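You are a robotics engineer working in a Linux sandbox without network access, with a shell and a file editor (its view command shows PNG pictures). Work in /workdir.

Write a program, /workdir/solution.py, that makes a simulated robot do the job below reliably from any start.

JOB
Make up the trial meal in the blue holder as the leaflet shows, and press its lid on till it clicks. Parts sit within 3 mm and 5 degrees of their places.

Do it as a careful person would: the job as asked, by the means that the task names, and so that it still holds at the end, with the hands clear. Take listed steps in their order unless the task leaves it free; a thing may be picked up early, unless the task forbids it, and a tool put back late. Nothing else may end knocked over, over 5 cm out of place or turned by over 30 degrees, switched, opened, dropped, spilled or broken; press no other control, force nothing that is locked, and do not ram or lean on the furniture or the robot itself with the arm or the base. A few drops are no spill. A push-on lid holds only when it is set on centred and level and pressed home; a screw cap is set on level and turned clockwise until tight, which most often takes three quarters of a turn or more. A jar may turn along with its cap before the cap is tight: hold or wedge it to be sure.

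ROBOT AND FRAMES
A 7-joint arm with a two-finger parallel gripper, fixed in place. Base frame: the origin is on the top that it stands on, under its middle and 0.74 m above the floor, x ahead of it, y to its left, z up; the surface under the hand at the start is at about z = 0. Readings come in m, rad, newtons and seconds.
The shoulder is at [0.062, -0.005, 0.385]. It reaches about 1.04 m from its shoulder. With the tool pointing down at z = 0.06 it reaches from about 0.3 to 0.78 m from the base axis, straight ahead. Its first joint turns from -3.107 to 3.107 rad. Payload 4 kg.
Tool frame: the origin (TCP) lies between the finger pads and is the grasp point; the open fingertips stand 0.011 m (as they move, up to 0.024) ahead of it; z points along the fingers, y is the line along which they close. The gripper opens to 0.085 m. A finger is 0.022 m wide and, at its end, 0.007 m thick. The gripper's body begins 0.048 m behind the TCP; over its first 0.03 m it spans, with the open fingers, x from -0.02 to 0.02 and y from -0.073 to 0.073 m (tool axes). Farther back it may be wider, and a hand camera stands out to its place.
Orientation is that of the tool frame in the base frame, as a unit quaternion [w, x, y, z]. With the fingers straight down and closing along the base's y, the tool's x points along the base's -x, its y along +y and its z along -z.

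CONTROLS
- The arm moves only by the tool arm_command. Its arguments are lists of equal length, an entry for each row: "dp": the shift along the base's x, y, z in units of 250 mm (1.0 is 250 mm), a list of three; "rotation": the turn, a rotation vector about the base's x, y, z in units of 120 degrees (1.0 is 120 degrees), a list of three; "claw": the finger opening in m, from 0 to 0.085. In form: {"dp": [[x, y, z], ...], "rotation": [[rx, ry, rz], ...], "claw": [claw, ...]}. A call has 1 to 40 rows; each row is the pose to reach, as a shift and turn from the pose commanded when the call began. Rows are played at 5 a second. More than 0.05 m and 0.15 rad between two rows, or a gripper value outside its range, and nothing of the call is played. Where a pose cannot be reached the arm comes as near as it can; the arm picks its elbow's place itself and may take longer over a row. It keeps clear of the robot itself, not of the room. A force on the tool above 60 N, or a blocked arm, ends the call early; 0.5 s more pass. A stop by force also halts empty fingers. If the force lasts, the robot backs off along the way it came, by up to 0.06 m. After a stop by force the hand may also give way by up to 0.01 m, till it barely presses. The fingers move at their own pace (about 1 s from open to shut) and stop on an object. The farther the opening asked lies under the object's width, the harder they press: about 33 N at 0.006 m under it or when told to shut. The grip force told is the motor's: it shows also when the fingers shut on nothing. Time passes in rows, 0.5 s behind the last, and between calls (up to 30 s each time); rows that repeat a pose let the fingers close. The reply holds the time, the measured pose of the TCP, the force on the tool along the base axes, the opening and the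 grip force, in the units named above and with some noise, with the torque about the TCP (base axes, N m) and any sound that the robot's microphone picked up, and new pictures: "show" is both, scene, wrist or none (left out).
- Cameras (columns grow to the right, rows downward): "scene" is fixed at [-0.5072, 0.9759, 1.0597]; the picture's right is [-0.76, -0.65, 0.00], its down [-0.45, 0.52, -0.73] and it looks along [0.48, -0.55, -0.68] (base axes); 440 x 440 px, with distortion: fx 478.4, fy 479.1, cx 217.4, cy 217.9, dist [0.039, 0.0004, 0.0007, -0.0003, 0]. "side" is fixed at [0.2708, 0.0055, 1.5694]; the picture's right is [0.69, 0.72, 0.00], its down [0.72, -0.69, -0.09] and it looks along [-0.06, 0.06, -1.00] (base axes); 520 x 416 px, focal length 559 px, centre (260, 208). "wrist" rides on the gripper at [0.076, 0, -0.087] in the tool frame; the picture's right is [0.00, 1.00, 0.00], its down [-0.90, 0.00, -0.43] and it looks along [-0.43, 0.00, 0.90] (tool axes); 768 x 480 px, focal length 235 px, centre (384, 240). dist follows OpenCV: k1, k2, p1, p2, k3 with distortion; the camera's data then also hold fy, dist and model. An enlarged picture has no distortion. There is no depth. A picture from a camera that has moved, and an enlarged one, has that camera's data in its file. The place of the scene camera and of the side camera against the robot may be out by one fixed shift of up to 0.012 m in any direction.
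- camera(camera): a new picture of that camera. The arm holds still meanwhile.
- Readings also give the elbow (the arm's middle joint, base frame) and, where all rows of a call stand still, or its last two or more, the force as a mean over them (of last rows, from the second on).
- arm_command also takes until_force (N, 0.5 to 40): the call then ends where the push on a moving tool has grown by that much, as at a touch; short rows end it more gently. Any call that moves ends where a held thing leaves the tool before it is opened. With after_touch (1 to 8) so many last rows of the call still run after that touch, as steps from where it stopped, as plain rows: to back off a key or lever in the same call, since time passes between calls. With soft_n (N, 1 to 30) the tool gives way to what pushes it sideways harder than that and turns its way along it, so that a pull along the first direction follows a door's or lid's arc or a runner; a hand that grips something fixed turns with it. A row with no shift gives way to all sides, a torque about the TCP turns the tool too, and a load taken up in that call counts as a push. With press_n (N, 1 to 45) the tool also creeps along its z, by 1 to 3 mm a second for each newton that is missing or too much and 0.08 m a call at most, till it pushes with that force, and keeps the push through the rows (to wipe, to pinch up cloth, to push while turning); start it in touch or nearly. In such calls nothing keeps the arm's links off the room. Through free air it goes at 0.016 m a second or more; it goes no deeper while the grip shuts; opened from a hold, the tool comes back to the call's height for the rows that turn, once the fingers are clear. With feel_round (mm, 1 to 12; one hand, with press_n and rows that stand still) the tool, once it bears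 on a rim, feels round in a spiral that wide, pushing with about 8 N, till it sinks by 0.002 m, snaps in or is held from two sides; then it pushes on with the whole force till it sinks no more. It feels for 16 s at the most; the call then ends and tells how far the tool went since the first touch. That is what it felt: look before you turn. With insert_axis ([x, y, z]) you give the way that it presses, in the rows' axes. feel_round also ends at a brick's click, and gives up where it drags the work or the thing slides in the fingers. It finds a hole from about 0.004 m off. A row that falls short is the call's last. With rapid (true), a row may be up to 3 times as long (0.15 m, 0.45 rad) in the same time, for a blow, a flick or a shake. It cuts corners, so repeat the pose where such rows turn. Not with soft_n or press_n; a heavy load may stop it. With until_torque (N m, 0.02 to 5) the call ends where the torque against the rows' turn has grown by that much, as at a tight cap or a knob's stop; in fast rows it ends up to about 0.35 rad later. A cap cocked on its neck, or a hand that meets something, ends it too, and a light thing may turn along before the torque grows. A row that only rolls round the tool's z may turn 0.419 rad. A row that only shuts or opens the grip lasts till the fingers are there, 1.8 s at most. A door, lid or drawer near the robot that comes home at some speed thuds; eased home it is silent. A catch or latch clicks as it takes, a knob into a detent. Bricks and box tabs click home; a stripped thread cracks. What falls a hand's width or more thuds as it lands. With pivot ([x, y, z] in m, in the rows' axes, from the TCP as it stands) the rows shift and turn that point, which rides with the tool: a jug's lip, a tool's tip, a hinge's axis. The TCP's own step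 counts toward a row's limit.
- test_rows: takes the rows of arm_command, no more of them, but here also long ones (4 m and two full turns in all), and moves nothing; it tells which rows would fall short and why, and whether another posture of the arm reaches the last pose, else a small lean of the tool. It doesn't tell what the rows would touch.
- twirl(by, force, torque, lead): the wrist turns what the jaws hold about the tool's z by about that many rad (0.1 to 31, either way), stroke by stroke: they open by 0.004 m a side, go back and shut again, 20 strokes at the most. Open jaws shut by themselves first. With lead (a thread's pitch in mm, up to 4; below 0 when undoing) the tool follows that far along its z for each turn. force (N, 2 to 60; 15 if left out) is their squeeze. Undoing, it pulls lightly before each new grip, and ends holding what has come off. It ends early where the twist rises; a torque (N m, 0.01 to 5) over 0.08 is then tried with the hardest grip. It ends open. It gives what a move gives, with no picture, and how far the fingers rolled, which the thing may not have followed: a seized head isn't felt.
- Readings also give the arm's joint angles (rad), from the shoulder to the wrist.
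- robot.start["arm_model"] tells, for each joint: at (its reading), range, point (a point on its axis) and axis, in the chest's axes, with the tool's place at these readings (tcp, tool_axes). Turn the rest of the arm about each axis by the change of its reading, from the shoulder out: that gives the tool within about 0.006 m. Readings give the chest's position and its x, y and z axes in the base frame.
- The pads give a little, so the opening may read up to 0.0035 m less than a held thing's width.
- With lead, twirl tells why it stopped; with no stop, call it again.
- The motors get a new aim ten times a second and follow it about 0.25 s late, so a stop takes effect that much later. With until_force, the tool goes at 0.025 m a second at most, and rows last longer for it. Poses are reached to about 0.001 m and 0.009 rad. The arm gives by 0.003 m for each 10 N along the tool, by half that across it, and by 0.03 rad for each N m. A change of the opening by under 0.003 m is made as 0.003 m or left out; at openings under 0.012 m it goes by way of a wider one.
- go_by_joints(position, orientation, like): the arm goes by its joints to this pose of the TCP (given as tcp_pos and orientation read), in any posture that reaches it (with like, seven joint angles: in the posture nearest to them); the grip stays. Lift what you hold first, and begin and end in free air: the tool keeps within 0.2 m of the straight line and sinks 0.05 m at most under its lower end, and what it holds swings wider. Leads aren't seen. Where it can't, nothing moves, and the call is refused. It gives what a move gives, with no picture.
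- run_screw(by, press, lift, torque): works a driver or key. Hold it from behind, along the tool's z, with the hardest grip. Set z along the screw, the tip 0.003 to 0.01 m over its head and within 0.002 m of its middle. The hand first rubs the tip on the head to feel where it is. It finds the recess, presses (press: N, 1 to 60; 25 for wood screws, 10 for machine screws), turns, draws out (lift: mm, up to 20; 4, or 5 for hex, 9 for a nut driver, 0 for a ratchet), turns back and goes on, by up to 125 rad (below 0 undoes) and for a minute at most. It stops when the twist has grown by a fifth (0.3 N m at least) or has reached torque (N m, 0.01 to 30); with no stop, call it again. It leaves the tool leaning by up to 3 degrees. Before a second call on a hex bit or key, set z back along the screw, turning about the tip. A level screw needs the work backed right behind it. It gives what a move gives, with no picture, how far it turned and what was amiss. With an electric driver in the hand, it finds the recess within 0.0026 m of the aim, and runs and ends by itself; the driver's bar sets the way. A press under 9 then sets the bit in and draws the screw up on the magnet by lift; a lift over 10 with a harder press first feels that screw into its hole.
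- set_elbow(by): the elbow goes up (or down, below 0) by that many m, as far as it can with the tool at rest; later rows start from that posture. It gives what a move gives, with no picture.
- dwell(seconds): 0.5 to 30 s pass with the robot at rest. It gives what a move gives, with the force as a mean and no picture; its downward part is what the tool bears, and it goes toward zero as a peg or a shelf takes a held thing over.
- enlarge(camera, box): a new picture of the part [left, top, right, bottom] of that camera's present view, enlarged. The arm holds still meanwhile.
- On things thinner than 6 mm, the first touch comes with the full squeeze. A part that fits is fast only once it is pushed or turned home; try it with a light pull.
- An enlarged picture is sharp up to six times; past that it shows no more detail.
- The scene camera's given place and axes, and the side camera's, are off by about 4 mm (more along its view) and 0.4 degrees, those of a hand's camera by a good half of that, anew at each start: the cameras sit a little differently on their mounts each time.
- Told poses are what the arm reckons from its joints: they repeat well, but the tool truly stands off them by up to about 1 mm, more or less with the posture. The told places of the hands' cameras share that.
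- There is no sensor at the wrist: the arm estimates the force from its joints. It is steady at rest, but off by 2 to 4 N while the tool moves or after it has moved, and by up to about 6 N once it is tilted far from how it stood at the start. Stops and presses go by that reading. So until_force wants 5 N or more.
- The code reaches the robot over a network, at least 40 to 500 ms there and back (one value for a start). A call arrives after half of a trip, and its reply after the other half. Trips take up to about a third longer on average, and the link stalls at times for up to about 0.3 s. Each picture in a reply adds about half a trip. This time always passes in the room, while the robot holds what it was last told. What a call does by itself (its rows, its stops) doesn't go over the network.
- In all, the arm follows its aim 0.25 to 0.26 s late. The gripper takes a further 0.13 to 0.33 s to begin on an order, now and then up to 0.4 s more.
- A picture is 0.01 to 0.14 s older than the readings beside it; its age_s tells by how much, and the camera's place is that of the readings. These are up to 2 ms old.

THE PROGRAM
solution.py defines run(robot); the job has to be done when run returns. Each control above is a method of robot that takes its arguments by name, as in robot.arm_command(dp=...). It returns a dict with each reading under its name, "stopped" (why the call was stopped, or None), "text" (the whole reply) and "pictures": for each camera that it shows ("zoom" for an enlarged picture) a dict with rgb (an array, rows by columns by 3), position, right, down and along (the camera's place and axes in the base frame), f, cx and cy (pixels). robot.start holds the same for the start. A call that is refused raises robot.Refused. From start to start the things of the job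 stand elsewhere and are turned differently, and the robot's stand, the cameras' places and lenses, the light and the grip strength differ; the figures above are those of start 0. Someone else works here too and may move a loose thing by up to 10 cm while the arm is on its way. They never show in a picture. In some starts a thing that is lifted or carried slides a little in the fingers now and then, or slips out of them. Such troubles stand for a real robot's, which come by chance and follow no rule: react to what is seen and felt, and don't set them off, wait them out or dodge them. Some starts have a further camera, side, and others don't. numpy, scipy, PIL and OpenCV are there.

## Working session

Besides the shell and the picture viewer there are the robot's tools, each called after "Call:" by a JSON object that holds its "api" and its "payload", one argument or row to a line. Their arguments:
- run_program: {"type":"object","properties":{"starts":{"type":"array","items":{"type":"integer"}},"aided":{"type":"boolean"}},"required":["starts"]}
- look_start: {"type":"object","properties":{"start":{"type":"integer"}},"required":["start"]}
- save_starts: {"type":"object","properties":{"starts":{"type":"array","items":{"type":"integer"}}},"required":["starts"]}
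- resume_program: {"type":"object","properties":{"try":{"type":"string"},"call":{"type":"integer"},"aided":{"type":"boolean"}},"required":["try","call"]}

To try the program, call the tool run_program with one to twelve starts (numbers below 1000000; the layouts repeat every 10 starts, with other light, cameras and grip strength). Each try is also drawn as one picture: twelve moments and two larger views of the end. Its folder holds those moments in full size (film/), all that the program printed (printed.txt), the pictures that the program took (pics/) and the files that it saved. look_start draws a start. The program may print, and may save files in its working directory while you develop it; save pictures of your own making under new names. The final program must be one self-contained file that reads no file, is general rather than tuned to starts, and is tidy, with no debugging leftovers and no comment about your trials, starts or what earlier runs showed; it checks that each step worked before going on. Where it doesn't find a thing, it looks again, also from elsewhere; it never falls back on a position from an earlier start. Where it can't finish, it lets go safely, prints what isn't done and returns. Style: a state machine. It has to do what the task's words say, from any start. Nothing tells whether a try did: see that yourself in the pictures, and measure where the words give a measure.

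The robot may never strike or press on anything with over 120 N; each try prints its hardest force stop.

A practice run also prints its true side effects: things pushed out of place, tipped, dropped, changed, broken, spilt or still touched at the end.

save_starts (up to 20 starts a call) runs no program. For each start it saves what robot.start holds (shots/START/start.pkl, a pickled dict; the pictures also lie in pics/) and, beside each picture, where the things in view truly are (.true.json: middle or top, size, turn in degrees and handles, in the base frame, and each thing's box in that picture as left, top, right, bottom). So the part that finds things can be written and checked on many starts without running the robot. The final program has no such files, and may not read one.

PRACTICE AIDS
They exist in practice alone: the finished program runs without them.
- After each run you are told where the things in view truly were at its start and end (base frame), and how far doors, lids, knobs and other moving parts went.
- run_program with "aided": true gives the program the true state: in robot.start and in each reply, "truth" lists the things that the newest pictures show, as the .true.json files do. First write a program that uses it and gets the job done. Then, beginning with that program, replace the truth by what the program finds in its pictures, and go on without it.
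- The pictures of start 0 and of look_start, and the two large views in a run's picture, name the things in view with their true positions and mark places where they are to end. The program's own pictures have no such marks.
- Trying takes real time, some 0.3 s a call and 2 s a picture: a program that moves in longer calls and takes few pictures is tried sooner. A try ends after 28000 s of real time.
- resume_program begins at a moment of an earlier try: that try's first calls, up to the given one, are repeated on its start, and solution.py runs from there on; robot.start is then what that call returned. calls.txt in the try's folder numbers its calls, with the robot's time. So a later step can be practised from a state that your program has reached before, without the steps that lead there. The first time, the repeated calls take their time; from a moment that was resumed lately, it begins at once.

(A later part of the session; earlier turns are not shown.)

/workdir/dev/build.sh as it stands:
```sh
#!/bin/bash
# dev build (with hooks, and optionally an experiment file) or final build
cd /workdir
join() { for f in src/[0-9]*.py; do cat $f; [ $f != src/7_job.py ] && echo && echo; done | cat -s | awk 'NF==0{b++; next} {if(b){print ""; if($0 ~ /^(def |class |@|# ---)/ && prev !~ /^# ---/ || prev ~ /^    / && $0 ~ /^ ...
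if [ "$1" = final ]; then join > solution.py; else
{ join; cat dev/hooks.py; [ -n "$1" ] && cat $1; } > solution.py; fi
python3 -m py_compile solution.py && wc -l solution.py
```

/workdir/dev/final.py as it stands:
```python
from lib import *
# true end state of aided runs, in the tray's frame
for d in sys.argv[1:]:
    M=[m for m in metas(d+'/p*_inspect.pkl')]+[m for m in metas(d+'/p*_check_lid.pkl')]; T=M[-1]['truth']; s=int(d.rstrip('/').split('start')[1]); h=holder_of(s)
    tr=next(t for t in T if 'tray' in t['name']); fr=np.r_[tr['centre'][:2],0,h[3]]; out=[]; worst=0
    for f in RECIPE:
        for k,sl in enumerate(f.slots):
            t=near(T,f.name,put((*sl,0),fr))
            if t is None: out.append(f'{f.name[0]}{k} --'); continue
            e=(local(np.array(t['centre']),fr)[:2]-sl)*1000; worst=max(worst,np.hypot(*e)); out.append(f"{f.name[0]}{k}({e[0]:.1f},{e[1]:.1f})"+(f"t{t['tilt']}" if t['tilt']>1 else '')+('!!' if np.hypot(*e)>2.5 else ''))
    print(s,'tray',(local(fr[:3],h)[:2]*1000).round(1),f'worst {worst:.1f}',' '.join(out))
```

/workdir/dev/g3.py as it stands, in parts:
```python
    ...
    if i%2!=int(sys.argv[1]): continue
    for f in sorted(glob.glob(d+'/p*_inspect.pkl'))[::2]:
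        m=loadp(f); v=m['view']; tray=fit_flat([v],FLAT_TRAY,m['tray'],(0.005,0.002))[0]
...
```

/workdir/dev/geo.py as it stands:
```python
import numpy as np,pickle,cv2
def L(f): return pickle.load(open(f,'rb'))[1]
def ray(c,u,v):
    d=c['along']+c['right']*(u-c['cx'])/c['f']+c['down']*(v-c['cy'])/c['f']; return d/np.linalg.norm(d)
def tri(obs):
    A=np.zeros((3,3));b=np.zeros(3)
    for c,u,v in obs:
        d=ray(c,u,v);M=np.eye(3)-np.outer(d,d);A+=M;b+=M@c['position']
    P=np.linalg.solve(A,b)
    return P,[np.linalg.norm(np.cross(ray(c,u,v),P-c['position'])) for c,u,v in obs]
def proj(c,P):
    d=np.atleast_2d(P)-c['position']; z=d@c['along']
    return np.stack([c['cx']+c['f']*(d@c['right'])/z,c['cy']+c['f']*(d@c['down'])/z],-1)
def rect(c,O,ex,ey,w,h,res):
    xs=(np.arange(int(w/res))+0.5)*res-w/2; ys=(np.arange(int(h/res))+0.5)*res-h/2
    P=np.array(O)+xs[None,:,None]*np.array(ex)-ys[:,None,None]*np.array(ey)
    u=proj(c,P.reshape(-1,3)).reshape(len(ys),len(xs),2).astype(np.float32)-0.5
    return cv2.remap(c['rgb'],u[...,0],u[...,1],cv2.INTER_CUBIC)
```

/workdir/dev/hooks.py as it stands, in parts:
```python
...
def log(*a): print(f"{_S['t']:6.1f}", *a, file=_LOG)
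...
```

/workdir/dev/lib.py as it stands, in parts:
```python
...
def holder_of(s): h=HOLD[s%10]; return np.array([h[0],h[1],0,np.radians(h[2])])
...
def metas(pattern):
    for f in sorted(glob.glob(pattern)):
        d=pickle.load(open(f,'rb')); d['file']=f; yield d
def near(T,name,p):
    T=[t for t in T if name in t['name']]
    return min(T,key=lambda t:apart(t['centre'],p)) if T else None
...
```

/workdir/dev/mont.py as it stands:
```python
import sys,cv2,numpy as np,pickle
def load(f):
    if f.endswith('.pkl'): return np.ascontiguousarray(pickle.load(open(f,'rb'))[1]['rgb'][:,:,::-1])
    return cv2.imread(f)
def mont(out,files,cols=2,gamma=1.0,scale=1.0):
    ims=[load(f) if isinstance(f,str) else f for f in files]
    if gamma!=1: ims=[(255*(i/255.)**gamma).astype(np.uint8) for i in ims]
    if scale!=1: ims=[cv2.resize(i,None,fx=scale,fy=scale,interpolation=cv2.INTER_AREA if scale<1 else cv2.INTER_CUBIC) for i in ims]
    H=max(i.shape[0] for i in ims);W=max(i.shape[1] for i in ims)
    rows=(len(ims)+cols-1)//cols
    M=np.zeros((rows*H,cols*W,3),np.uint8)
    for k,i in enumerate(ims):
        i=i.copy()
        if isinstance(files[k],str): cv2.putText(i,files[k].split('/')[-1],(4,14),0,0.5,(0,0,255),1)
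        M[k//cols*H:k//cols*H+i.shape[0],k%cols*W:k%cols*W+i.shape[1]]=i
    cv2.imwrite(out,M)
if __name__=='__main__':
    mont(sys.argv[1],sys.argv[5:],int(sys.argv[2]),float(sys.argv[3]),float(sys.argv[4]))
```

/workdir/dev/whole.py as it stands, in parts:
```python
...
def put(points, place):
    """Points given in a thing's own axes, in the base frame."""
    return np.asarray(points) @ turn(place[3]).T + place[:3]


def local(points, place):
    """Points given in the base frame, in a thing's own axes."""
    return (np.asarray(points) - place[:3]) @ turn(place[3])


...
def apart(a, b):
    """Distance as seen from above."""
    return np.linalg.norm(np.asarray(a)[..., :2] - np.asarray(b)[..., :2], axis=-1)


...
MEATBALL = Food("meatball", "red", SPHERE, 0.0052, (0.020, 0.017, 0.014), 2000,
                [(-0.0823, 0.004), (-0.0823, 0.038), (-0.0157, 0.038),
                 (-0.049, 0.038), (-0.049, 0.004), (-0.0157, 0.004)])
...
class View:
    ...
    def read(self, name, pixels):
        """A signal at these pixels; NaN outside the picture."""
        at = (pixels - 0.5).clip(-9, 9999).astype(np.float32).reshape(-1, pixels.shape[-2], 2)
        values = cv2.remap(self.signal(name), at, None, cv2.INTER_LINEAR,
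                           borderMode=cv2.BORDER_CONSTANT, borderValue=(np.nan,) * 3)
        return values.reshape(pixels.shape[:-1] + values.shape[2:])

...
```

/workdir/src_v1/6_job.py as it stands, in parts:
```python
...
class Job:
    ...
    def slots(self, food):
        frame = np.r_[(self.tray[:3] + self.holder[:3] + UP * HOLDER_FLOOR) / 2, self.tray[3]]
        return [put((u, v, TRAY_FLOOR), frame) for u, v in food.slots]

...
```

Call:
{"api": "resume_program", "payload": {
  "try": "040_start125",
  "call": 571,
  "aided": true
}}

```text
start 125: the program ran to its end; ended at 1983 s after 251 calls; force stops 0; side effects: none; picture: runs/043_start125/film.png
truly, at the start (base frame, m): four-part tray middle [0.493, 0.236, 0.019], turned 137.0 degrees; frozen meatball middle [0.761, 0.24, 0.025], turned 92.0 degrees; frozen meatball middle [0.656, 0.497, 0.015], turned 178.0 degrees; frozen meatball middle [0.665, 0.032, 0.015], turned 150.0 degrees; frozen meatball middle [0.738, 0.437, 0.015], turned -96.0 degrees; frozen meatball middle [0.772, 0.148, 0.014], turned 38.0 degrees; frozen meatball middle [0.468, 0.501, 0.015], turned -179.0 degrees; gravy pellet middle [0.114, -0.439, 0.01], turned 74.0 degrees; gravy pellet middle [0.07, -0.247, 0.02], turned -65.0 degrees; gravy pellet middle [0.092, -0.304, 0.02], turned 136.0 degrees; rice portion middle [0.244, -0.448, 0.012], turned 53.0 degrees; rice portion middle [0.112, -0.203, 0.022], turned -42.0 degrees; pea portion middle [0.411, -0.149, 0.011], turned -42.0 degrees; pea portion middle [-0.054, -0.225, 0.011], turned 72.0 degrees; pea portion middle [0.315, -0.399, 0.011], turned 86.0 degrees; clear lid middle [0.264, -0.168, 0.013], turned -46.0 degrees
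truly, at the end (base frame, m): four-part tray middle [0.382, 0.044, 0.027], turned -135.0 degrees; frozen meatball middle [0.42, 0.029, 0.027], turned 26.0 degrees; frozen meatball middle [0.467, 0.075, 0.027], turned 99.0 degrees; frozen meatball middle [0.395, 0.052, 0.027], turned 146.0 degrees; frozen meatball middle [0.442, 0.099, 0.027], turned -79.0 degrees; frozen meatball middle [0.442, 0.052, 0.026], turned 113.0 degrees; frozen meatball middle [0.419, 0.075, 0.027], turned 138.0 degrees; gravy pellet middle [0.391, 0.103, 0.022], turned -144.0 degrees; gravy pellet middle [0.413, 0.126, 0.022], turned -18.0 degrees; gravy pellet middle [0.367, 0.08, 0.022], turned -180.0 degrees; rice portion middle [0.379, 0.001, 0.024], turned 68.0 degrees; rice portion middle [0.34, 0.04, 0.024], turned -88.0 degrees; pea portion middle [0.351, -0.042, 0.023], turned 32.0 degrees; pea portion middle [0.296, 0.012, 0.023], turned -122.0 degrees; pea portion middle [0.464, -0.054, 0.011], turned 115.0 degrees; clear lid middle [0.263, -0.168, 0.012], turned -46.0 degrees
fetch_food the fingers met something on their way down
fetch_food the fingers met something on their way down
```

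```bash
cd /workdir; dev/build.sh; (cd dev; timeout 550 python3 fake.py 1 4 2>&1 | tail -6 | cut -c1-200)
```

```text
2055 solution.py
The meal is made up and closed.
1 14 rows 2686 calls 359 nudges 16 aside 0 m4/-6 m1/0 m3/0 m1/0 m3/0 m3/4 g1/4 g9/12 g9/0 r5/16 r3/8 p1/20 p1/20 p12/12 81s
The meal is made up and closed.
4 14 rows 2345 calls 282 nudges 8 aside 0 m3/-6 m0/0 m3/4 m0/0 m2/4 m3/8 g0/12 g9/16 g10/8 r4/16 r3/8 p23/25 p0/20 p12/16 82s
```

Call:
{"api": "run_program", "payload": {
  "starts": [130,131,132,133,134,135,136],
  "aided": true
}}

```text
start 130: the program ran to its end; ended at 1457 s after 587 calls; force stops 0; side effects: none; picture: runs/044_start130/film.png
truly, at the start (base frame, m): four-part tray middle [0.199, 0.423, 0.019], turned 1.0 degrees; frozen meatball middle [0.106, 0.678, 0.025], turned 57.0 degrees; frozen meatball middle [0.127, 0.619, 0.025], turned 115.0 degrees; frozen meatball middle [0.354, 0.442, 0.015], turned -57.0 degrees; frozen meatball middle [0.418, 0.423, 0.015], turned 11.0 degrees; frozen meatball middle [0.011, 0.453, 0.015], turned 4.0 degrees; frozen meatball middle [0.509, 0.543, 0.015], turned -48.0 degrees; gravy pellet middle [0.472, -0.136, 0.01], turned -159.0 degrees; gravy pellet middle [0.43, -0.189, 0.01], turned 180.0 degrees; gravy pellet middle [0.313, -0.138, 0.02], turned 14.0 degrees; rice portion middle [0.341, -0.268, 0.02], turned -29.0 degrees; rice portion middle [0.057, -0.2, 0.012], turned -4.0 degrees; pea portion middle [0.173, -0.313, 0.011], turned 148.0 degrees; pea portion middle [0.455, -0.242, 0.011], turned -39.0 degrees; pea portion middle [0.222, -0.198, 0.021], turned 121.0 degrees; clear lid middle [0.3, -0.02, 0.013], turned 0.0 degrees
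truly, at the end (base frame, m): four-part tray middle [0.241, 0.2, 0.027], turned -90.0 degrees; frozen meatball middle [0.28, 0.282, 0.027], turned -35.0 degrees; frozen meatball middle [0.28, 0.216, 0.027], turned 27.0 degrees; frozen meatball middle [0.244, 0.249, 0.027], turned -64.0 degrees; frozen meatball middle [0.278, 0.249, 0.027], turned 90.0 degrees; frozen meatball middle [0.244, 0.215, 0.027], turned -37.0 degrees; frozen meatball middle [0.245, 0.282, 0.027], turned -4.0 degrees; gravy pellet middle [0.204, 0.249, 0.021], turned -143.0 degrees; gravy pellet middle [0.205, 0.216, 0.021], turned 9.0 degrees; gravy pellet middle [0.205, 0.282, 0.021], turned 46.0 degrees; rice portion middle [0.268, 0.17, 0.024], turned 57.0 degrees; rice portion middle [0.214, 0.169, 0.024], turned 100.0 degrees; pea portion middle [0.277, 0.119, 0.023], turned -65.0 degrees; pea portion middle [0.24, 0.12, 0.023], turned 68.0 degrees; pea portion middle [0.204, 0.119, 0.023], turned -109.0 degrees; clear lid middle [0.241, 0.2, 0.052], turned 90.0 degrees
fetch_food: stopped in row 5: the held thing left the tool; the commanded pose is now the measured one
place_food: stopped in row 17: the held thing left the tool; the commanded pose is now the measured one
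put_aside: stopped in row 13: the held thing left the tool; the commanded pose is now the measured one
The meal is made up and closed.

start 131: the program ran to its end; ended at 1213 s after 551 calls; force stops 0; side effects: none; picture: runs/044_start131/film.png
truly, at the start (base frame, m): four-part tray middle [0.499, 0.113, 0.019], turned 131.0 degrees; frozen meatball middle [0.518, 0.391, 0.015], turned 164.0 degrees; frozen meatball middle [0.632, 0.415, 0.015], turned -58.0 degrees; frozen meatball middle [0.436, -0.095, 0.015], turned 149.0 degrees; frozen meatball middle [0.345, 0.327, 0.015], turned -50.0 degrees; frozen meatball middle [0.655, 0.18, 0.025], turned -169.0 degrees; frozen meatball middle [0.738, 0.276, 0.015], turned 110.0 degrees; gravy pellet middle [0.222, -0.364, 0.01], turned -102.0 degrees; gravy pellet middle [-0.03, -0.325, 0.02], turned 156.0 degrees; gravy pellet middle [0.078, -0.385, 0.02], turned -144.0 degrees; rice portion middle [0.088, -0.509, 0.012], turned -91.0 degrees; rice portion middle [0.014, -0.243, 0.022], turned -68.0 degrees; pea portion middle [0.162, -0.474, 0.011], turned -19.0 degrees; pea portion middle [-0.121, -0.205, 0.011], turned -177.0 degrees; pea portion middle [-0.096, -0.3, 0.011], turned -17.0 degrees; clear lid middle [0.162, -0.205, 0.013], turned -45.0 degrees
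truly, at the end (base frame, m): four-part tray middle [0.311, -0.027, 0.027], turned -135.0 degrees; frozen meatball middle [0.349, -0.043, 0.027], turned 92.0 degrees; frozen meatball middle [0.397, 0.003, 0.027], turned -154.0 degrees; frozen meatball middle [0.349, 0.005, 0.027], turned 165.0 degrees; frozen meatball middle [0.325, -0.019, 0.027], turned -103.0 degrees; frozen meatball middle [0.372, -0.02, 0.027], turned -169.0 degrees; frozen meatball middle [0.373, 0.027, 0.027], turned 142.0 degrees; gravy pellet middle [0.321, 0.033, 0.021], turned -72.0 degrees; gravy pellet middle [0.345, 0.055, 0.021], turned -146.0 degrees; gravy pellet middle [0.297, 0.009, 0.021], turned -84.0 degrees; rice portion middle [0.309, -0.069, 0.024], turned -61.0 degrees; rice portion middle [0.271, -0.03, 0.024], turned -11.0 degrees; pea portion middle [0.279, -0.11, 0.023], turned 96.0 degrees; pea portion middle [0.254, -0.083, 0.023], turned -22.0 degrees; pea portion middle [0.229, -0.058, 0.023], turned 127.0 degrees; clear lid middle [0.311, -0.027, 0.052], turned 45.0 degrees
place_food: stopped in row 5: the held thing left the tool; the commanded pose is now the measured one
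place_food: stopped in row 5: the held thing left the tool; the commanded pose is now the measured one
fetch_food: the fingers met something on their way down
The meal is made up and closed.

start 132: the program ran to its end; ended at 1156 s after 490 calls; force stops 0; side effects: none; picture: runs/044_start132/film.png
truly, at the start (base frame, m): four-part tray middle [0.286, 0.446, 0.019], turned 178.0 degrees; frozen meatball middle [0.232, 0.649, 0.025], turned 173.0 degrees; frozen meatball middle [0.016, 0.365, 0.015], turned 79.0 degrees; frozen meatball middle [0.292, 0.761, 0.015], turned 179.0 degrees; frozen meatball middle [0.385, 0.564, 0.025], turned -144.0 degrees; frozen meatball middle [0.069, 0.685, 0.015], turned -170.0 degrees; frozen meatball middle [0.098, 0.362, 0.015], turned -135.0 degrees; gravy pellet middle [0.391, -0.15, 0.02], turned 131.0 degrees; gravy pellet middle [0.242, -0.145, 0.02], turned 177.0 degrees; gravy pellet middle [0.49, -0.171, 0.01], turned 18.0 degrees; rice portion middle [0.39, -0.252, 0.022], turned -135.0 degrees; rice portion middle [0.182, -0.162, 0.022], turned -23.0 degrees; pea portion middle [0.206, -0.347, 0.011], turned 173.0 degrees; pea portion middle [0.066, -0.181, 0.011], turned 144.0 degrees; pea portion middle [0.25, -0.289, 0.011], turned 35.0 degrees; clear lid middle [0.292, -0.039, 0.013], turned -3.0 degrees
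truly, at the end (base frame, m): four-part tray middle [0.24, 0.2, 0.027], turned -90.0 degrees; frozen meatball middle [0.279, 0.283, 0.027], turned 106.0 degrees; frozen meatball middle [0.243, 0.25, 0.027], turned 36.0 degrees; frozen meatball middle [0.245, 0.217, 0.027], turned 153.0 degrees; frozen meatball middle [0.278, 0.217, 0.027], turned 155.0 degrees; frozen meatball middle [0.244, 0.283, 0.027], turned -167.0 degrees; frozen meatball middle [0.277, 0.249, 0.027], turned -127.0 degrees; gravy pellet middle [0.203, 0.215, 0.021], turned 153.0 degrees; gravy pellet middle [0.204, 0.282, 0.021], turned -135.0 degrees; gravy pellet middle [0.204, 0.25, 0.021], turned 45.0 degrees; rice portion middle [0.267, 0.17, 0.024], turned -75.0 degrees; rice portion middle [0.213, 0.17, 0.024], turned 49.0 degrees; pea portion middle [0.24, 0.12, 0.023], turned -57.0 degrees; pea portion middle [0.203, 0.118, 0.023], turned -58.0 degrees; pea portion middle [0.276, 0.121, 0.023], turned -167.0 degrees; clear lid middle [0.24, 0.2, 0.052], turned 90.0 degrees
place_food: stopped in row 17: the held thing left the tool; the commanded pose is now the measured one
The meal is made up and closed.

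start 133: the program ran to its end; ended at 1055 s after 478 calls; force stops 0; side effects: none; picture: runs/044_start133/film.png
truly, at the start (base frame, m): four-part tray middle [0.314, 0.426, 0.019], turned -178.0 degrees; frozen meatball middle [0.362, 0.616, 0.025], turned -109.0 degrees; frozen meatball middle [0.328, 0.565, 0.025], turned 165.0 degrees; frozen meatball middle [0.164, 0.724, 0.015], turned 70.0 degrees; frozen meatball middle [0.383, 0.554, 0.025], turned -142.0 degrees; frozen meatball middle [0.537, 0.52, 0.015], turned 56.0 degrees; frozen meatball middle [0.273, 0.711, 0.015], turned -142.0 degrees; gravy pellet middle [0.164, -0.224, 0.02], turned 167.0 degrees; gravy pellet middle [0.408, -0.165, 0.01], turned -128.0 degrees; gravy pellet middle [0.46, -0.281, 0.01], turned -118.0 degrees; rice portion middle [0.233, -0.158, 0.022], turned -144.0 degrees; rice portion middle [0.052, -0.25, 0.022], turned 5.0 degrees; pea portion middle [0.18, -0.308, 0.016], turned -177.0 degrees; pea portion middle [0.364, 0.157, 0.011], turned 157.0 degrees; pea portion middle [0.236, 0.238, 0.019], turned 0.0 degrees; clear lid middle [0.305, -0.032, 0.013], turned -1.0 degrees
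truly, at the end (base frame, m): four-part tray middle [0.239, 0.2, 0.027], turned -90.0 degrees; frozen meatball middle [0.277, 0.25, 0.027], turned -88.0 degrees; frozen meatball middle [0.244, 0.217, 0.027], turned 152.0 degrees; frozen meatball middle [0.277, 0.281, 0.027], turned -25.0 degrees; frozen meatball middle [0.244, 0.249, 0.027], turned -158.0 degrees; frozen meatball middle [0.277, 0.216, 0.027], turned -18.0 degrees; frozen meatball middle [0.244, 0.282, 0.027], turned -128.0 degrees; gravy pellet middle [0.203, 0.281, 0.021], turned -116.0 degrees; gravy pellet middle [0.204, 0.216, 0.021], turned -99.0 degrees; gravy pellet middle [0.204, 0.25, 0.021], turned -74.0 degrees; rice portion middle [0.212, 0.169, 0.024], turned -85.0 degrees; rice portion middle [0.267, 0.169, 0.024], turned 81.0 degrees; pea portion middle [0.239, 0.12, 0.023], turned -75.0 degrees; pea portion middle [0.203, 0.12, 0.023], turned -161.0 degrees; pea portion middle [0.276, 0.12, 0.023], turned 13.0 degrees; clear lid middle [0.239, 0.2, 0.052], turned 90.0 degrees
The meal is made up and closed.

start 134: the program ran to its end; ended at 1727 s after 806 calls; force stops 0; side effects: none; picture: runs/044_start134/film.png
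truly, at the start (base frame, m): four-part tray middle [0.327, 0.353, 0.019], turned -177.0 degrees; frozen meatball middle [0.079, 0.238, 0.015], turned -180.0 degrees; frozen meatball middle [-0.002, 0.465, 0.015], turned 32.0 degrees; frozen meatball middle [0.342, 0.703, 0.015], turned 86.0 degrees; frozen meatball middle [0.455, 0.595, 0.015], turned 158.0 degrees; frozen meatball middle [0.13, 0.362, 0.015], turned 72.0 degrees; frozen meatball middle [0.055, 0.509, 0.015], turned 114.0 degrees; gravy pellet middle [0.21, -0.288, 0.02], turned 18.0 degrees; gravy pellet middle [0.236, -0.379, 0.01], turned -77.0 degrees; gravy pellet middle [0.257, -0.271, 0.02], turned 89.0 degrees; rice portion middle [0.516, -0.226, 0.012], turned -51.0 degrees; rice portion middle [0.195, -0.212, 0.022], turned -124.0 degrees; pea portion middle [0.326, -0.371, 0.011], turned 70.0 degrees; pea portion middle [0.342, -0.264, 0.021], turned -51.0 degrees; pea portion middle [0.387, 0.051, 0.011], turned 107.0 degrees; clear lid middle [0.293, -0.075, 0.013], turned -6.0 degrees
truly, at the end (base frame, m): four-part tray middle [0.239, 0.149, 0.027], turned -90.0 degrees; frozen meatball middle [0.278, 0.166, 0.027], turned 93.0 degrees; frozen meatball middle [0.243, 0.164, 0.027], turned -13.0 degrees; frozen meatball middle [0.245, 0.232, 0.027], turned 118.0 degrees; frozen meatball middle [0.278, 0.232, 0.027], turned 103.0 degrees; frozen meatball middle [0.279, 0.201, 0.027], turned 55.0 degrees; frozen meatball middle [0.244, 0.198, 0.027], turned 68.0 degrees; gravy pellet middle [0.204, 0.231, 0.021], turned 62.0 degrees; gravy pellet middle [0.204, 0.165, 0.021], turned -2.0 degrees; gravy pellet middle [0.204, 0.198, 0.021], turned 135.0 degrees; rice portion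 middle [0.267, 0.118, 0.024], turned -5.0 degrees; rice portion middle [0.213, 0.118, 0.024], turned -48.0 degrees; pea portion middle [0.238, 0.069, 0.023], turned -171.0 degrees; pea portion middle [0.276, 0.068, 0.023], turned 63.0 degrees; pea portion middle [0.203, 0.069, 0.023], turned 106.0 degrees; clear lid middle [0.239, 0.149, 0.052], turned 90.0 degrees
looking for the gravy pellet
fetch_food: the fingers met something on their way down
fetch_food: the fingers met something on their way down
The meal is made up and closed.

start 135: the program ran to its end; ended at 1008 s after 461 calls; force stops 0; side effects: none; picture: runs/044_start135/film.png
truly, at the start (base frame, m): four-part tray middle [0.493, 0.236, 0.019], turned 137.0 degrees; frozen meatball middle [0.761, 0.24, 0.025], turned 92.0 degrees; frozen meatball middle [0.656, 0.497, 0.015], turned 178.0 degrees; frozen meatball middle [0.665, 0.032, 0.015], turned 150.0 degrees; frozen meatball middle [0.738, 0.437, 0.015], turned -96.0 degrees; frozen meatball middle [0.772, 0.148, 0.014], turned 38.0 degrees; frozen meatball middle [0.468, 0.501, 0.015], turned -179.0 degrees; gravy pellet middle [0.114, -0.439, 0.01], turned 74.0 degrees; gravy pellet middle [0.07, -0.247, 0.02], turned -65.0 degrees; gravy pellet middle [0.092, -0.304, 0.02], turned 136.0 degrees; rice portion middle [0.244, -0.448, 0.012], turned 53.0 degrees; rice portion middle [0.112, -0.203, 0.022], turned -42.0 degrees; pea portion middle [0.411, -0.149, 0.011], turned -42.0 degrees; pea portion middle [-0.054, -0.225, 0.011], turned 72.0 degrees; pea portion middle [0.315, -0.399, 0.011], turned 86.0 degrees; clear lid middle [0.264, -0.168, 0.013], turned -46.0 degrees
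truly, at the end (base frame, m): four-part tray middle [0.381, 0.043, 0.027], turned -135.0 degrees; frozen meatball middle [0.396, 0.051, 0.027], turned 71.0 degrees; frozen meatball middle [0.467, 0.073, 0.027], turned 99.0 degrees; frozen meatball middle [0.419, 0.075, 0.027], turned 147.0 degrees; frozen meatball middle [0.442, 0.099, 0.027], turned -81.0 degrees; frozen meatball middle [0.421, 0.028, 0.026], turned -22.0 degrees; frozen meatball middle [0.443, 0.051, 0.027], turned -169.0 degrees; gravy pellet middle [0.39, 0.103, 0.021], turned 120.0 degrees; gravy pellet middle [0.413, 0.125, 0.021], turned -16.0 degrees; gravy pellet middle [0.367, 0.079, 0.021], turned -180.0 degrees; rice portion middle [0.379, 0.001, 0.024], turned 97.0 degrees; rice portion middle [0.342, 0.039, 0.024], turned 4.0 degrees; pea portion middle [0.351, -0.04, 0.023], turned 28.0 degrees; pea portion middle [0.299, 0.012, 0.023], turned -125.0 degrees; pea portion middle [0.325, -0.014, 0.023], turned -124.0 degrees; clear lid middle [0.381, 0.043, 0.052], turned 45.0 degrees
The meal is made up and closed.

start 136: the program ran to its end; ended at 1152 s after 524 calls; force stops 0; side effects: none; picture: runs/044_start136/film.png
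truly, at the start (base frame, m): four-part tray middle [0.517, 0.199, 0.019], turned 134.0 degrees; frozen meatball middle [0.742, 0.204, 0.025], turned -42.0 degrees; frozen meatball middle [0.455, 0.395, 0.015], turned 60.0 degrees; frozen meatball middle [0.624, 0.404, 0.025], turned -93.0 degrees; frozen meatball middle [0.626, 0.274, 0.025], turned -157.0 degrees; frozen meatball middle [0.788, 0.401, 0.015], turned -121.0 degrees; frozen meatball middle [0.677, 0.139, 0.015], turned -107.0 degrees; gravy pellet middle [0.229, -0.425, 0.01], turned 157.0 degrees; gravy pellet middle [0.186, -0.35, 0.02], turned -18.0 degrees; gravy pellet middle [0.29, -0.401, 0.01], turned 82.0 degrees; rice portion middle [-0.015, -0.309, 0.012], turned -82.0 degrees; rice portion middle [0.077, -0.159, 0.022], turned -65.0 degrees; pea portion middle [0.044, -0.242, 0.021], turned 39.0 degrees; pea portion middle [0.436, -0.097, 0.011], turned 23.0 degrees; pea portion middle [0.233, -0.302, 0.021], turned 70.0 degrees; clear lid middle [0.287, -0.164, 0.013], turned -39.0 degrees
truly, at the end (base frame, m): four-part tray middle [0.382, 0.042, 0.027], turned -135.0 degrees; frozen meatball middle [0.467, 0.073, 0.027], turned -104.0 degrees; frozen meatball middle [0.395, 0.049, 0.027], turned 14.0 degrees; frozen meatball middle [0.419, 0.027, 0.027], turned -168.0 degrees; frozen meatball middle [0.418, 0.074, 0.027], turned -174.0 degrees; frozen meatball middle [0.442, 0.097, 0.027], turned -107.0 degrees; frozen meatball middle [0.444, 0.05, 0.027], turned -77.0 degrees; gravy pellet middle [0.389, 0.103, 0.021], turned -173.0 degrees; gravy pellet middle [0.413, 0.126, 0.021], turned 16.0 degrees; gravy pellet middle [0.366, 0.078, 0.021], turned 93.0 degrees; rice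 portion middle [0.379, 0.001, 0.024], turned -37.0 degrees; rice portion middle [0.34, 0.039, 0.024], turned 4.0 degrees; pea portion middle [0.299, 0.011, 0.023], turned 170.0 degrees; pea portion middle [0.325, -0.015, 0.023], turned 79.0 degrees; pea portion middle [0.351, -0.04, 0.023], turned 175.0 degrees; clear lid middle [0.382, 0.042, 0.052], turned 45.0 degrees
fetch_food: stopped in row 6: the held thing left the tool; the commanded pose is now the measured one
The meal is made up and closed.
```

```bash
cd /workdir; python3 dev/final.py runs/044_start13? 2>&1 | cut -c1-48; python3 dev/final.py runs/044_start13? | grep -o '[a-z][0-9]([-0-9.,]*)[t0-9]*!!'; grep -E "STATE (nudge|fetch_food|put_aside|survey|search|examine)|TROUBLE|identify" runs/044_start134/log.txt | cut -c1-150 | tail -62
```

```text
130 tray [0. 1.] worst 1.2 m0(0.3,0.0) m1(0.3,1.
131 tray [-0.8 -1. ] worst 2.1 m0(0.3,1.7) m1(0.
132 tray [0. 0.] worst 2.1 m0(-0.7,0.0) m1(-0.7,
133 tray [-0. -1.] worst 1.6 m0(0.3,1.0) m1(1.3,
134 tray [ 1. -1.] worst 3.6 m0(-0.7,2.0) m1(-0.
135 tray [ 0.1 -1. ] worst 2.5 m0(-0.4,-0.5) m1(
136 tray [0.1 0.4] worst 2.4 m0(1.0,-0.5) m1(0.3
m3(-3.0,2.0)!!
r0(-0.6,2.5)!!
 117.2 STATE fetch_food ('meatball', array([0.3428, 0.6947, 0.    ]))
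 158.2 STATE fetch_food ('meatball', array([0.4527, 0.5896, 0.    ]))
 201.8 STATE nudge ('meatball', array([0.2775, 0.2077, 0.012 ]))
 225.1 STATE nudge ('meatball', array([0.2461, 0.2308, 0.012 ]))
 248.0 STATE fetch_food ('meatball', array([0.0824, 0.2375, 0.    ]))
 294.6 STATE nudge ('meatball', array([0.2772, 0.1636, 0.012 ]))
 324.4 STATE fetch_food ('meatball', array([0.1325, 0.3599, 0.    ]))
 367.6 STATE nudge ('meatball', array([0.257 , 0.1985, 0.012 ]))
 392.8 STATE fetch_food ('meatball', array([0.0601, 0.505 , 0.    ]))
 440.7 STATE fetch_food ('meatball', array([0.0026, 0.4626, 0.    ]))
 487.7 STATE fetch_food ('gravy pellet', array([ 0.2119, -0.2876,  0.    ]))
 527.7 STATE nudge ('meatball', array([0.2774, 0.1979, 0.012 ]))
 555.0 STATE nudge ('gravy pellet', array([0.2038, 0.2129, 0.012 ]))
 583.9 STATE nudge ('meatball', array([0.2429, 0.1645, 0.012 ]))
 613.5 STATE fetch_food ('gravy pellet', array([ 0.2368, -0.3802,  0.    ]))
 662.3 STATE survey 
 719.9 STATE nudge ('meatball', array([0.2796, 0.199 , 0.012 ]))
 749.0 STATE fetch_food ('gravy pellet', array([ 0.2594, -0.2727,  0.    ]))
 793.5 STATE nudge ('meatball', array([0.2761, 0.1968, 0.012 ]))
 835.3 STATE nudge ('meatball', array([0.2797, 0.2007, 0.012 ]))
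 866.8 STATE fetch_food ('meatball', array([0.2742, 0.1982, 0.012 ]))
 895.2 TROUBLE fetch_food the fingers met something on their way down
 896.8 STATE survey ('meatball', array([0.2742, 0.1982, 0.012 ]))
 959.8 STATE nudge ('meatball', array([0.2738, 0.1982, 0.012 ]))
1009.2 STATE nudge ('meatball', array([0.2771, 0.1623, 0.012 ]))
1029.4 STATE nudge ('meatball', array([0.2436, 0.2304, 0.012 ]))
1051.6 STATE nudge ('meatball', array([0.2768, 0.202 , 0.012 ]))
1094.2 STATE nudge ('meatball', array([0.2708, 0.1981, 0.012 ]))
1129.6 STATE fetch_food ('meatball', array([0.2743, 0.2027, 0.012 ]))
1151.5 TROUBLE fetch_food the fingers met something on their way down
1153.4 STATE survey ('meatball', array([0.2743, 0.2027, 0.012 ]))
1216.4 STATE nudge ('meatball', array([0.2783, 0.2331, 0.012 ]))
1243.0 STATE nudge ('meatball', array([0.2433, 0.2301, 0.012 ]))
1271.9 STATE nudge ('meatball', array([0.2776, 0.1629, 0.012 ]))
1301.6 STATE nudge ('meatball', array([0.2735, 0.2006, 0.012 ]))
1340.5 STATE nudge ('meatball', array([0.2405, 0.1977, 0.012 ]))
1365.0 STATE fetch_food ('rice portion', array([ 0.1919, -0.2126,  0.    ]))
1407.4 STATE nudge ('gravy pellet', array([0.2016, 0.1645, 0.012 ]))
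1427.3 STATE nudge ('meatball', array([0.2784, 0.2006, 0.012 ]))
1466.7 STATE nudge ('gravy pellet', array([0.2015, 0.1985, 0.012 ]))
1490.9 STATE fetch_food ('rice portion', array([ 0.5119, -0.2254,  0.    ]))
1539.6 STATE fetch_food ('pea portion', array([0.3897, 0.0497, 0.    ]))
1576.6 STATE fetch_food ('pea portion', array([ 0.3444, -0.2653,  0.    ]))
1614.6 STATE nudge ('pea portion', array([0.2517, 0.0698, 0.012 ]))
1642.9 STATE fetch_food ('pea portion', array([ 0.3268, -0.3702,  0.    ]))
```

```bash
cd /workdir; cat > dev/h2.py <<'E'
from lib import *
# true ball errors and the nudges, over time
d=sys.argv[1]; s=int(d.split('start')[1]); h=holder_of(s)
L=open(d+'/log.txt').read().split('\n')
ev=[]
for m in metas(d+'/p*_inspect.pkl'):
    T=m['truth']; fr=np.r_[m['holder'][:2],0,m['holder'][3]]; out=[]
    line=next((l for l in L if ' inside ' in l and abs(float(l.split()[0])-m['t'])<0.06),'')
    print(f"{m['t']:6.1f}",os.path.basename(m['file'])[:5],' '.join(re.findall(r'm\d\[[^\]]*\]',line)).replace(', ',','),end=' | ')
    t=near(T,'meatball',put((*MEATBALL.slots[int(sys.argv[2])],0),h))
    print('true',((local(np.array(t['centre']),h)[:2]-MEATBALL.slots[int(sys.argv[2])])*1000).round(1),t['yaw'],t['tilt'],t['centre'][2], 'nudged' if m['food']=='meatball' and m['slot'] is not None and apart(m['slot'],t['centre'])<0.01 else '')
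E
cd dev; python3 h2.py ../runs/044_start134 3 | tail -38 | cut -c1-170
```

```text
 248.0 p0129 m0[0.3,0.8] m1[0.5,0.4] | true [-33.   2.] 103.0 0 0.027 
 294.6 p0149 m0[0.7,-0.1] m1[1.2,0.0] m2[1.4,-1.7] | true [-33.   2.] 103.0 0 0.027 
 324.4 p0166 m0[0.2,0.9] m1[0.6,0.5] m2[1.0,0.5] | true [33.  1.] 91.0 0 0.027 nudged
 367.6 p0189 m0[-0.4,0.9] m1[-0.0,1.3] m2[-0.1,0.4] m3[0.2,-20.9] | true [  1. -20.] 57.0 0 0.027 
 392.8 p0202 m0[-0.0,1.0] m1[0.2,1.2] m2[-0.1,0.6] m3[0.2,-0.9] | true [1. 0.] 54.0 0 0.027 nudged
 440.7 p0222 m0[-0.1,0.9] m1[0.0,1.2] m2[-0.2,0.8] m3[0.1,-0.7] m4[-0.5,-0.6] | true [1. 0.] 54.0 0 0.027 
 487.7 p0246 m0[-0.1,1.0] m1[0.1,1.2] m2[-0.2,0.9] m3[0.1,-0.5] m4[-0.3,-0.5] m5[0.4,-1.1] | true [1. 0.] 54.0 0 0.027 
 527.7 p0264 m0[0.9,-0.0] m1[0.9,-0.0] m2[0.3,0.3] m3[0.5,-1.7] m4[0.1,-0.7] m5[0.7,-1.5] | true [1. 0.] 54.0 0 0.027 
 555.0 p0278 m0[0.2,0.9] m1[0.2,0.9] m2[0.1,0.7] m3[-0.4,1.2] m4[-0.2,-0.2] m5[0.5,-0.8] | true [-0.  2.] 55.0 0 0.027 nudged
 583.9 p0291 m0[0.7,-0.4] m1[1.3,-0.3] m2[0.2,-0.1] m3[-0.3,0.7] m4[0.1,-1.4] m5[0.8,-1.9] | true [-0.  2.] 55.0 0 0.027 
 613.5 p0307 m0[-0.0,1.1] m1[0.3,1.0] m2[0.0,1.1] m3[-0.4,1.4] m4[-0.3,-0.1] m5[0.6,0.0] | true [-0.  2.] 55.0 0 0.027 
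 662.3 p0330 m0[0.9,0.1] m1[1.1,-0.0] m2[0.3,0.1] m3[-0.2,1.0] m4[0.2,-0.7] m5[0.7,-0.6] | true [-0.  2.] 55.0 0 0.027 
 719.9 p0359 m0[-0.1,1.0] m1[0.1,1.3] m2[0.0,1.1] m3[-0.5,1.7] m4[-0.3,-0.5] m5[0.5,-0.2] | true [-0.  2.] 55.0 0 0.027 
 749.0 p0375 m0[0.0,0.9] m1[0.2,1.2] m2[-0.0,0.8] m3[1.1,-1.3] m4[-0.3,-0.6] m5[0.6,-0.3] | true [ 2. -1.] 54.0 0 0.027 nudged
 793.5 p0396 m0[1.1,-0.4] m1[0.8,-0.1] m2[0.4,-0.0] m3[1.4,-2.9] m4[0.2,-1.0] m5[0.9,-0.9] | true [ 2. -1.] 54.0 0 0.027 
 835.3 p0408 m0[0.6,1.1] m1[0.3,1.2] m2[0.7,0.7] m3[-2.6,1.7] m4[0.4,-0.4] m5[1.1,-0.1] | true [-3.  2.] 54.0 0 0.027 nudged
 866.8 p0421 m0[0.5,0.4] m1[0.3,0.3] m2[0.5,0.1] m3[-0.0,-3.1] m4[0.3,-0.9] m5[1.0,-0.7] | true [ 1. -4.] 54.0 0 0.027 nudged
 959.8 p0457 m0[0.6,0.2] m1[0.1,0.7] m2[1.4,-0.2] m3[-0.1,-3.2] m4[0.3,-1.2] m5[1.0,-0.9] | true [ 1. -4.] 54.0 0 0.027 nudged
1009.2 p0474 m0[1.2,0.5] m1[0.4,0.7] m2[2.2,-0.3] m3[-2.9,0.0] m4[0.9,-0.8] m5[1.7,-0.4] | true [-3.  0.] 55.0 0 0.027 nudged
1029.4 p0487 m0[1.3,-0.8] m1[0.5,-0.4] m2[0.9,-0.9] m3[-3.3,-1.1] m4[0.5,-1.6] m5[1.1,-1.3] | true [-3.  0.] 55.0 0 0.027 
1051.6 p0498 m0[0.5,0.2] m1[-0.4,0.1] m2[0.6,-0.1] m3[-3.7,-0.3] m4[0.1,-0.9] m5[0.9,-0.7] | true [-3.  0.] 55.0 0 0.027 
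1094.2 p0512 m0[0.4,0.4] m1[-0.3,0.8] m2[0.5,0.1] m3[0.1,-6.4] m4[0.5,-2.9] m5[0.9,-0.7] | true [ 1. -6.] 55.0 0 0.027 nudged
1129.6 p0523 m0[0.2,0.2] m1[-0.9,0.9] m2[0.4,0.0] m3[-4.4,-2.9] m4[0.4,-2.9] m5[0.8,-0.9] | true [-4. -3.] 55.0 0 0.027 nudged
1216.4 p0557 m0[0.3,0.3] m1[-1.4,1.1] m2[1.8,0.6] m3[-4.4,-3.1] m4[0.4,-2.9] m5[0.8,-0.8] | true [-4. -3.] 55.0 0 0.027 nudged
1243.0 p0571 m0[1.5,-1.0] m1[1.2,-1.2] m2[3.1,-0.8] m3[-2.4,-4.8] m4[1.0,-3.3] m5[1.5,-1.5] | true [-2. -3.] 56.0 0 0.027 
1271.9 p0588 m0[0.5,0.6] m1[0.1,-0.3] m2[2.0,0.4] m3[-2.7,-3.1] m4[0.6,-2.7] m5[1.1,-0.8] | true [-2. -3.] 56.0 0 0.027 
1301.6 p0603 m0[1.3,-0.5] m1[0.8,-1.2] m2[-0.5,-1.2] m3[-2.5,-4.8] m4[0.9,-3.3] m5[1.3,-1.5] | true [-2. -3.] 56.0 0 0.027 
1340.5 p0615 m0[0.4,0.7] m1[0.3,-0.3] m2[-0.7,-0.3] m3[-2.4,0.8] m4[0.5,-2.6] m5[1.0,-0.7] | true [-2.  1.] 56.0 0 0.027 nudged
1365.0 p0627 m0[0.1,0.7] m1[0.2,0.2] m2[-0.8,-0.0] m3[-2.2,1.2] m4[0.6,-0.5] m5[0.9,-0.7] | true [-2.  1.] 56.0 0 0.027 
1407.4 p0648 m0[0.2,0.7] m1[0.0,0.2] m2[-0.8,-0.2] m3[-2.3,1.1] m4[0.5,-0.6] m5[0.8,-0.9] | true [-2.  1.] 56.0 0 0.027 
1427.3 p0659 m0[0.2,0.8] m1[-0.0,0.4] m2[-0.8,-0.0] m3[-2.3,1.2] m4[0.5,-0.4] m5[0.7,-0.7] | true [-2.  1.] 56.0 0 0.027 
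1466.7 p0672 m0[0.3,0.5] m1[0.2,0.2] m2[-0.6,-0.1] m3[-2.3,1.0] m4[0.6,-0.6] m5[0.9,-0.9] | true [-2.  1.] 55.0 0 0.027 nudged
1490.9 p0688 m0[0.3,0.8] m1[0.1,0.5] m2[-0.8,0.1] m3[-2.4,1.2] m4[0.5,-0.3] m5[0.9,-0.6] | true [-2.  1.] 55.0 0 0.027 
1539.6 p0714 m0[0.1,1.0] m1[0.0,0.5] m2[-0.9,0.1] m3[-2.4,1.3] m4[0.6,-0.3] m5[0.8,-0.5] | true [-2.  1.] 55.0 0 0.027 
1576.6 p0731 m0[0.2,0.9] m1[0.0,0.6] m2[-0.7,0.3] m3[-2.4,1.2] m4[0.5,-0.2] m5[0.8,-0.5] | true [-2.  1.] 55.0 0 0.027 
1614.6 p0747 m0[0.3,1.0] m1[-0.0,0.5] m2[-0.8,0.1] m3[-2.5,1.2] m4[0.4,-0.2] m5[0.8,-0.6] | true [-2.  1.] 55.0 0 0.027 
1642.9 p0763 m0[0.0,1.0] m1[-0.1,0.4] m2[-0.9,0.0] m3[-2.6,0.9] m4[0.4,-0.4] m5[0.6,-0.7] | true [-2.  1.] 55.0 0 0.027 
1685.9 p0784 m0[0.1,0.8] m1[-0.1,0.4] m2[-1.0,-0.1] m3[-2.5,1.1] m4[0.4,-0.4] m5[0.6,-0.7] | true [-2.  1.] 55.0 0 0.027 
```

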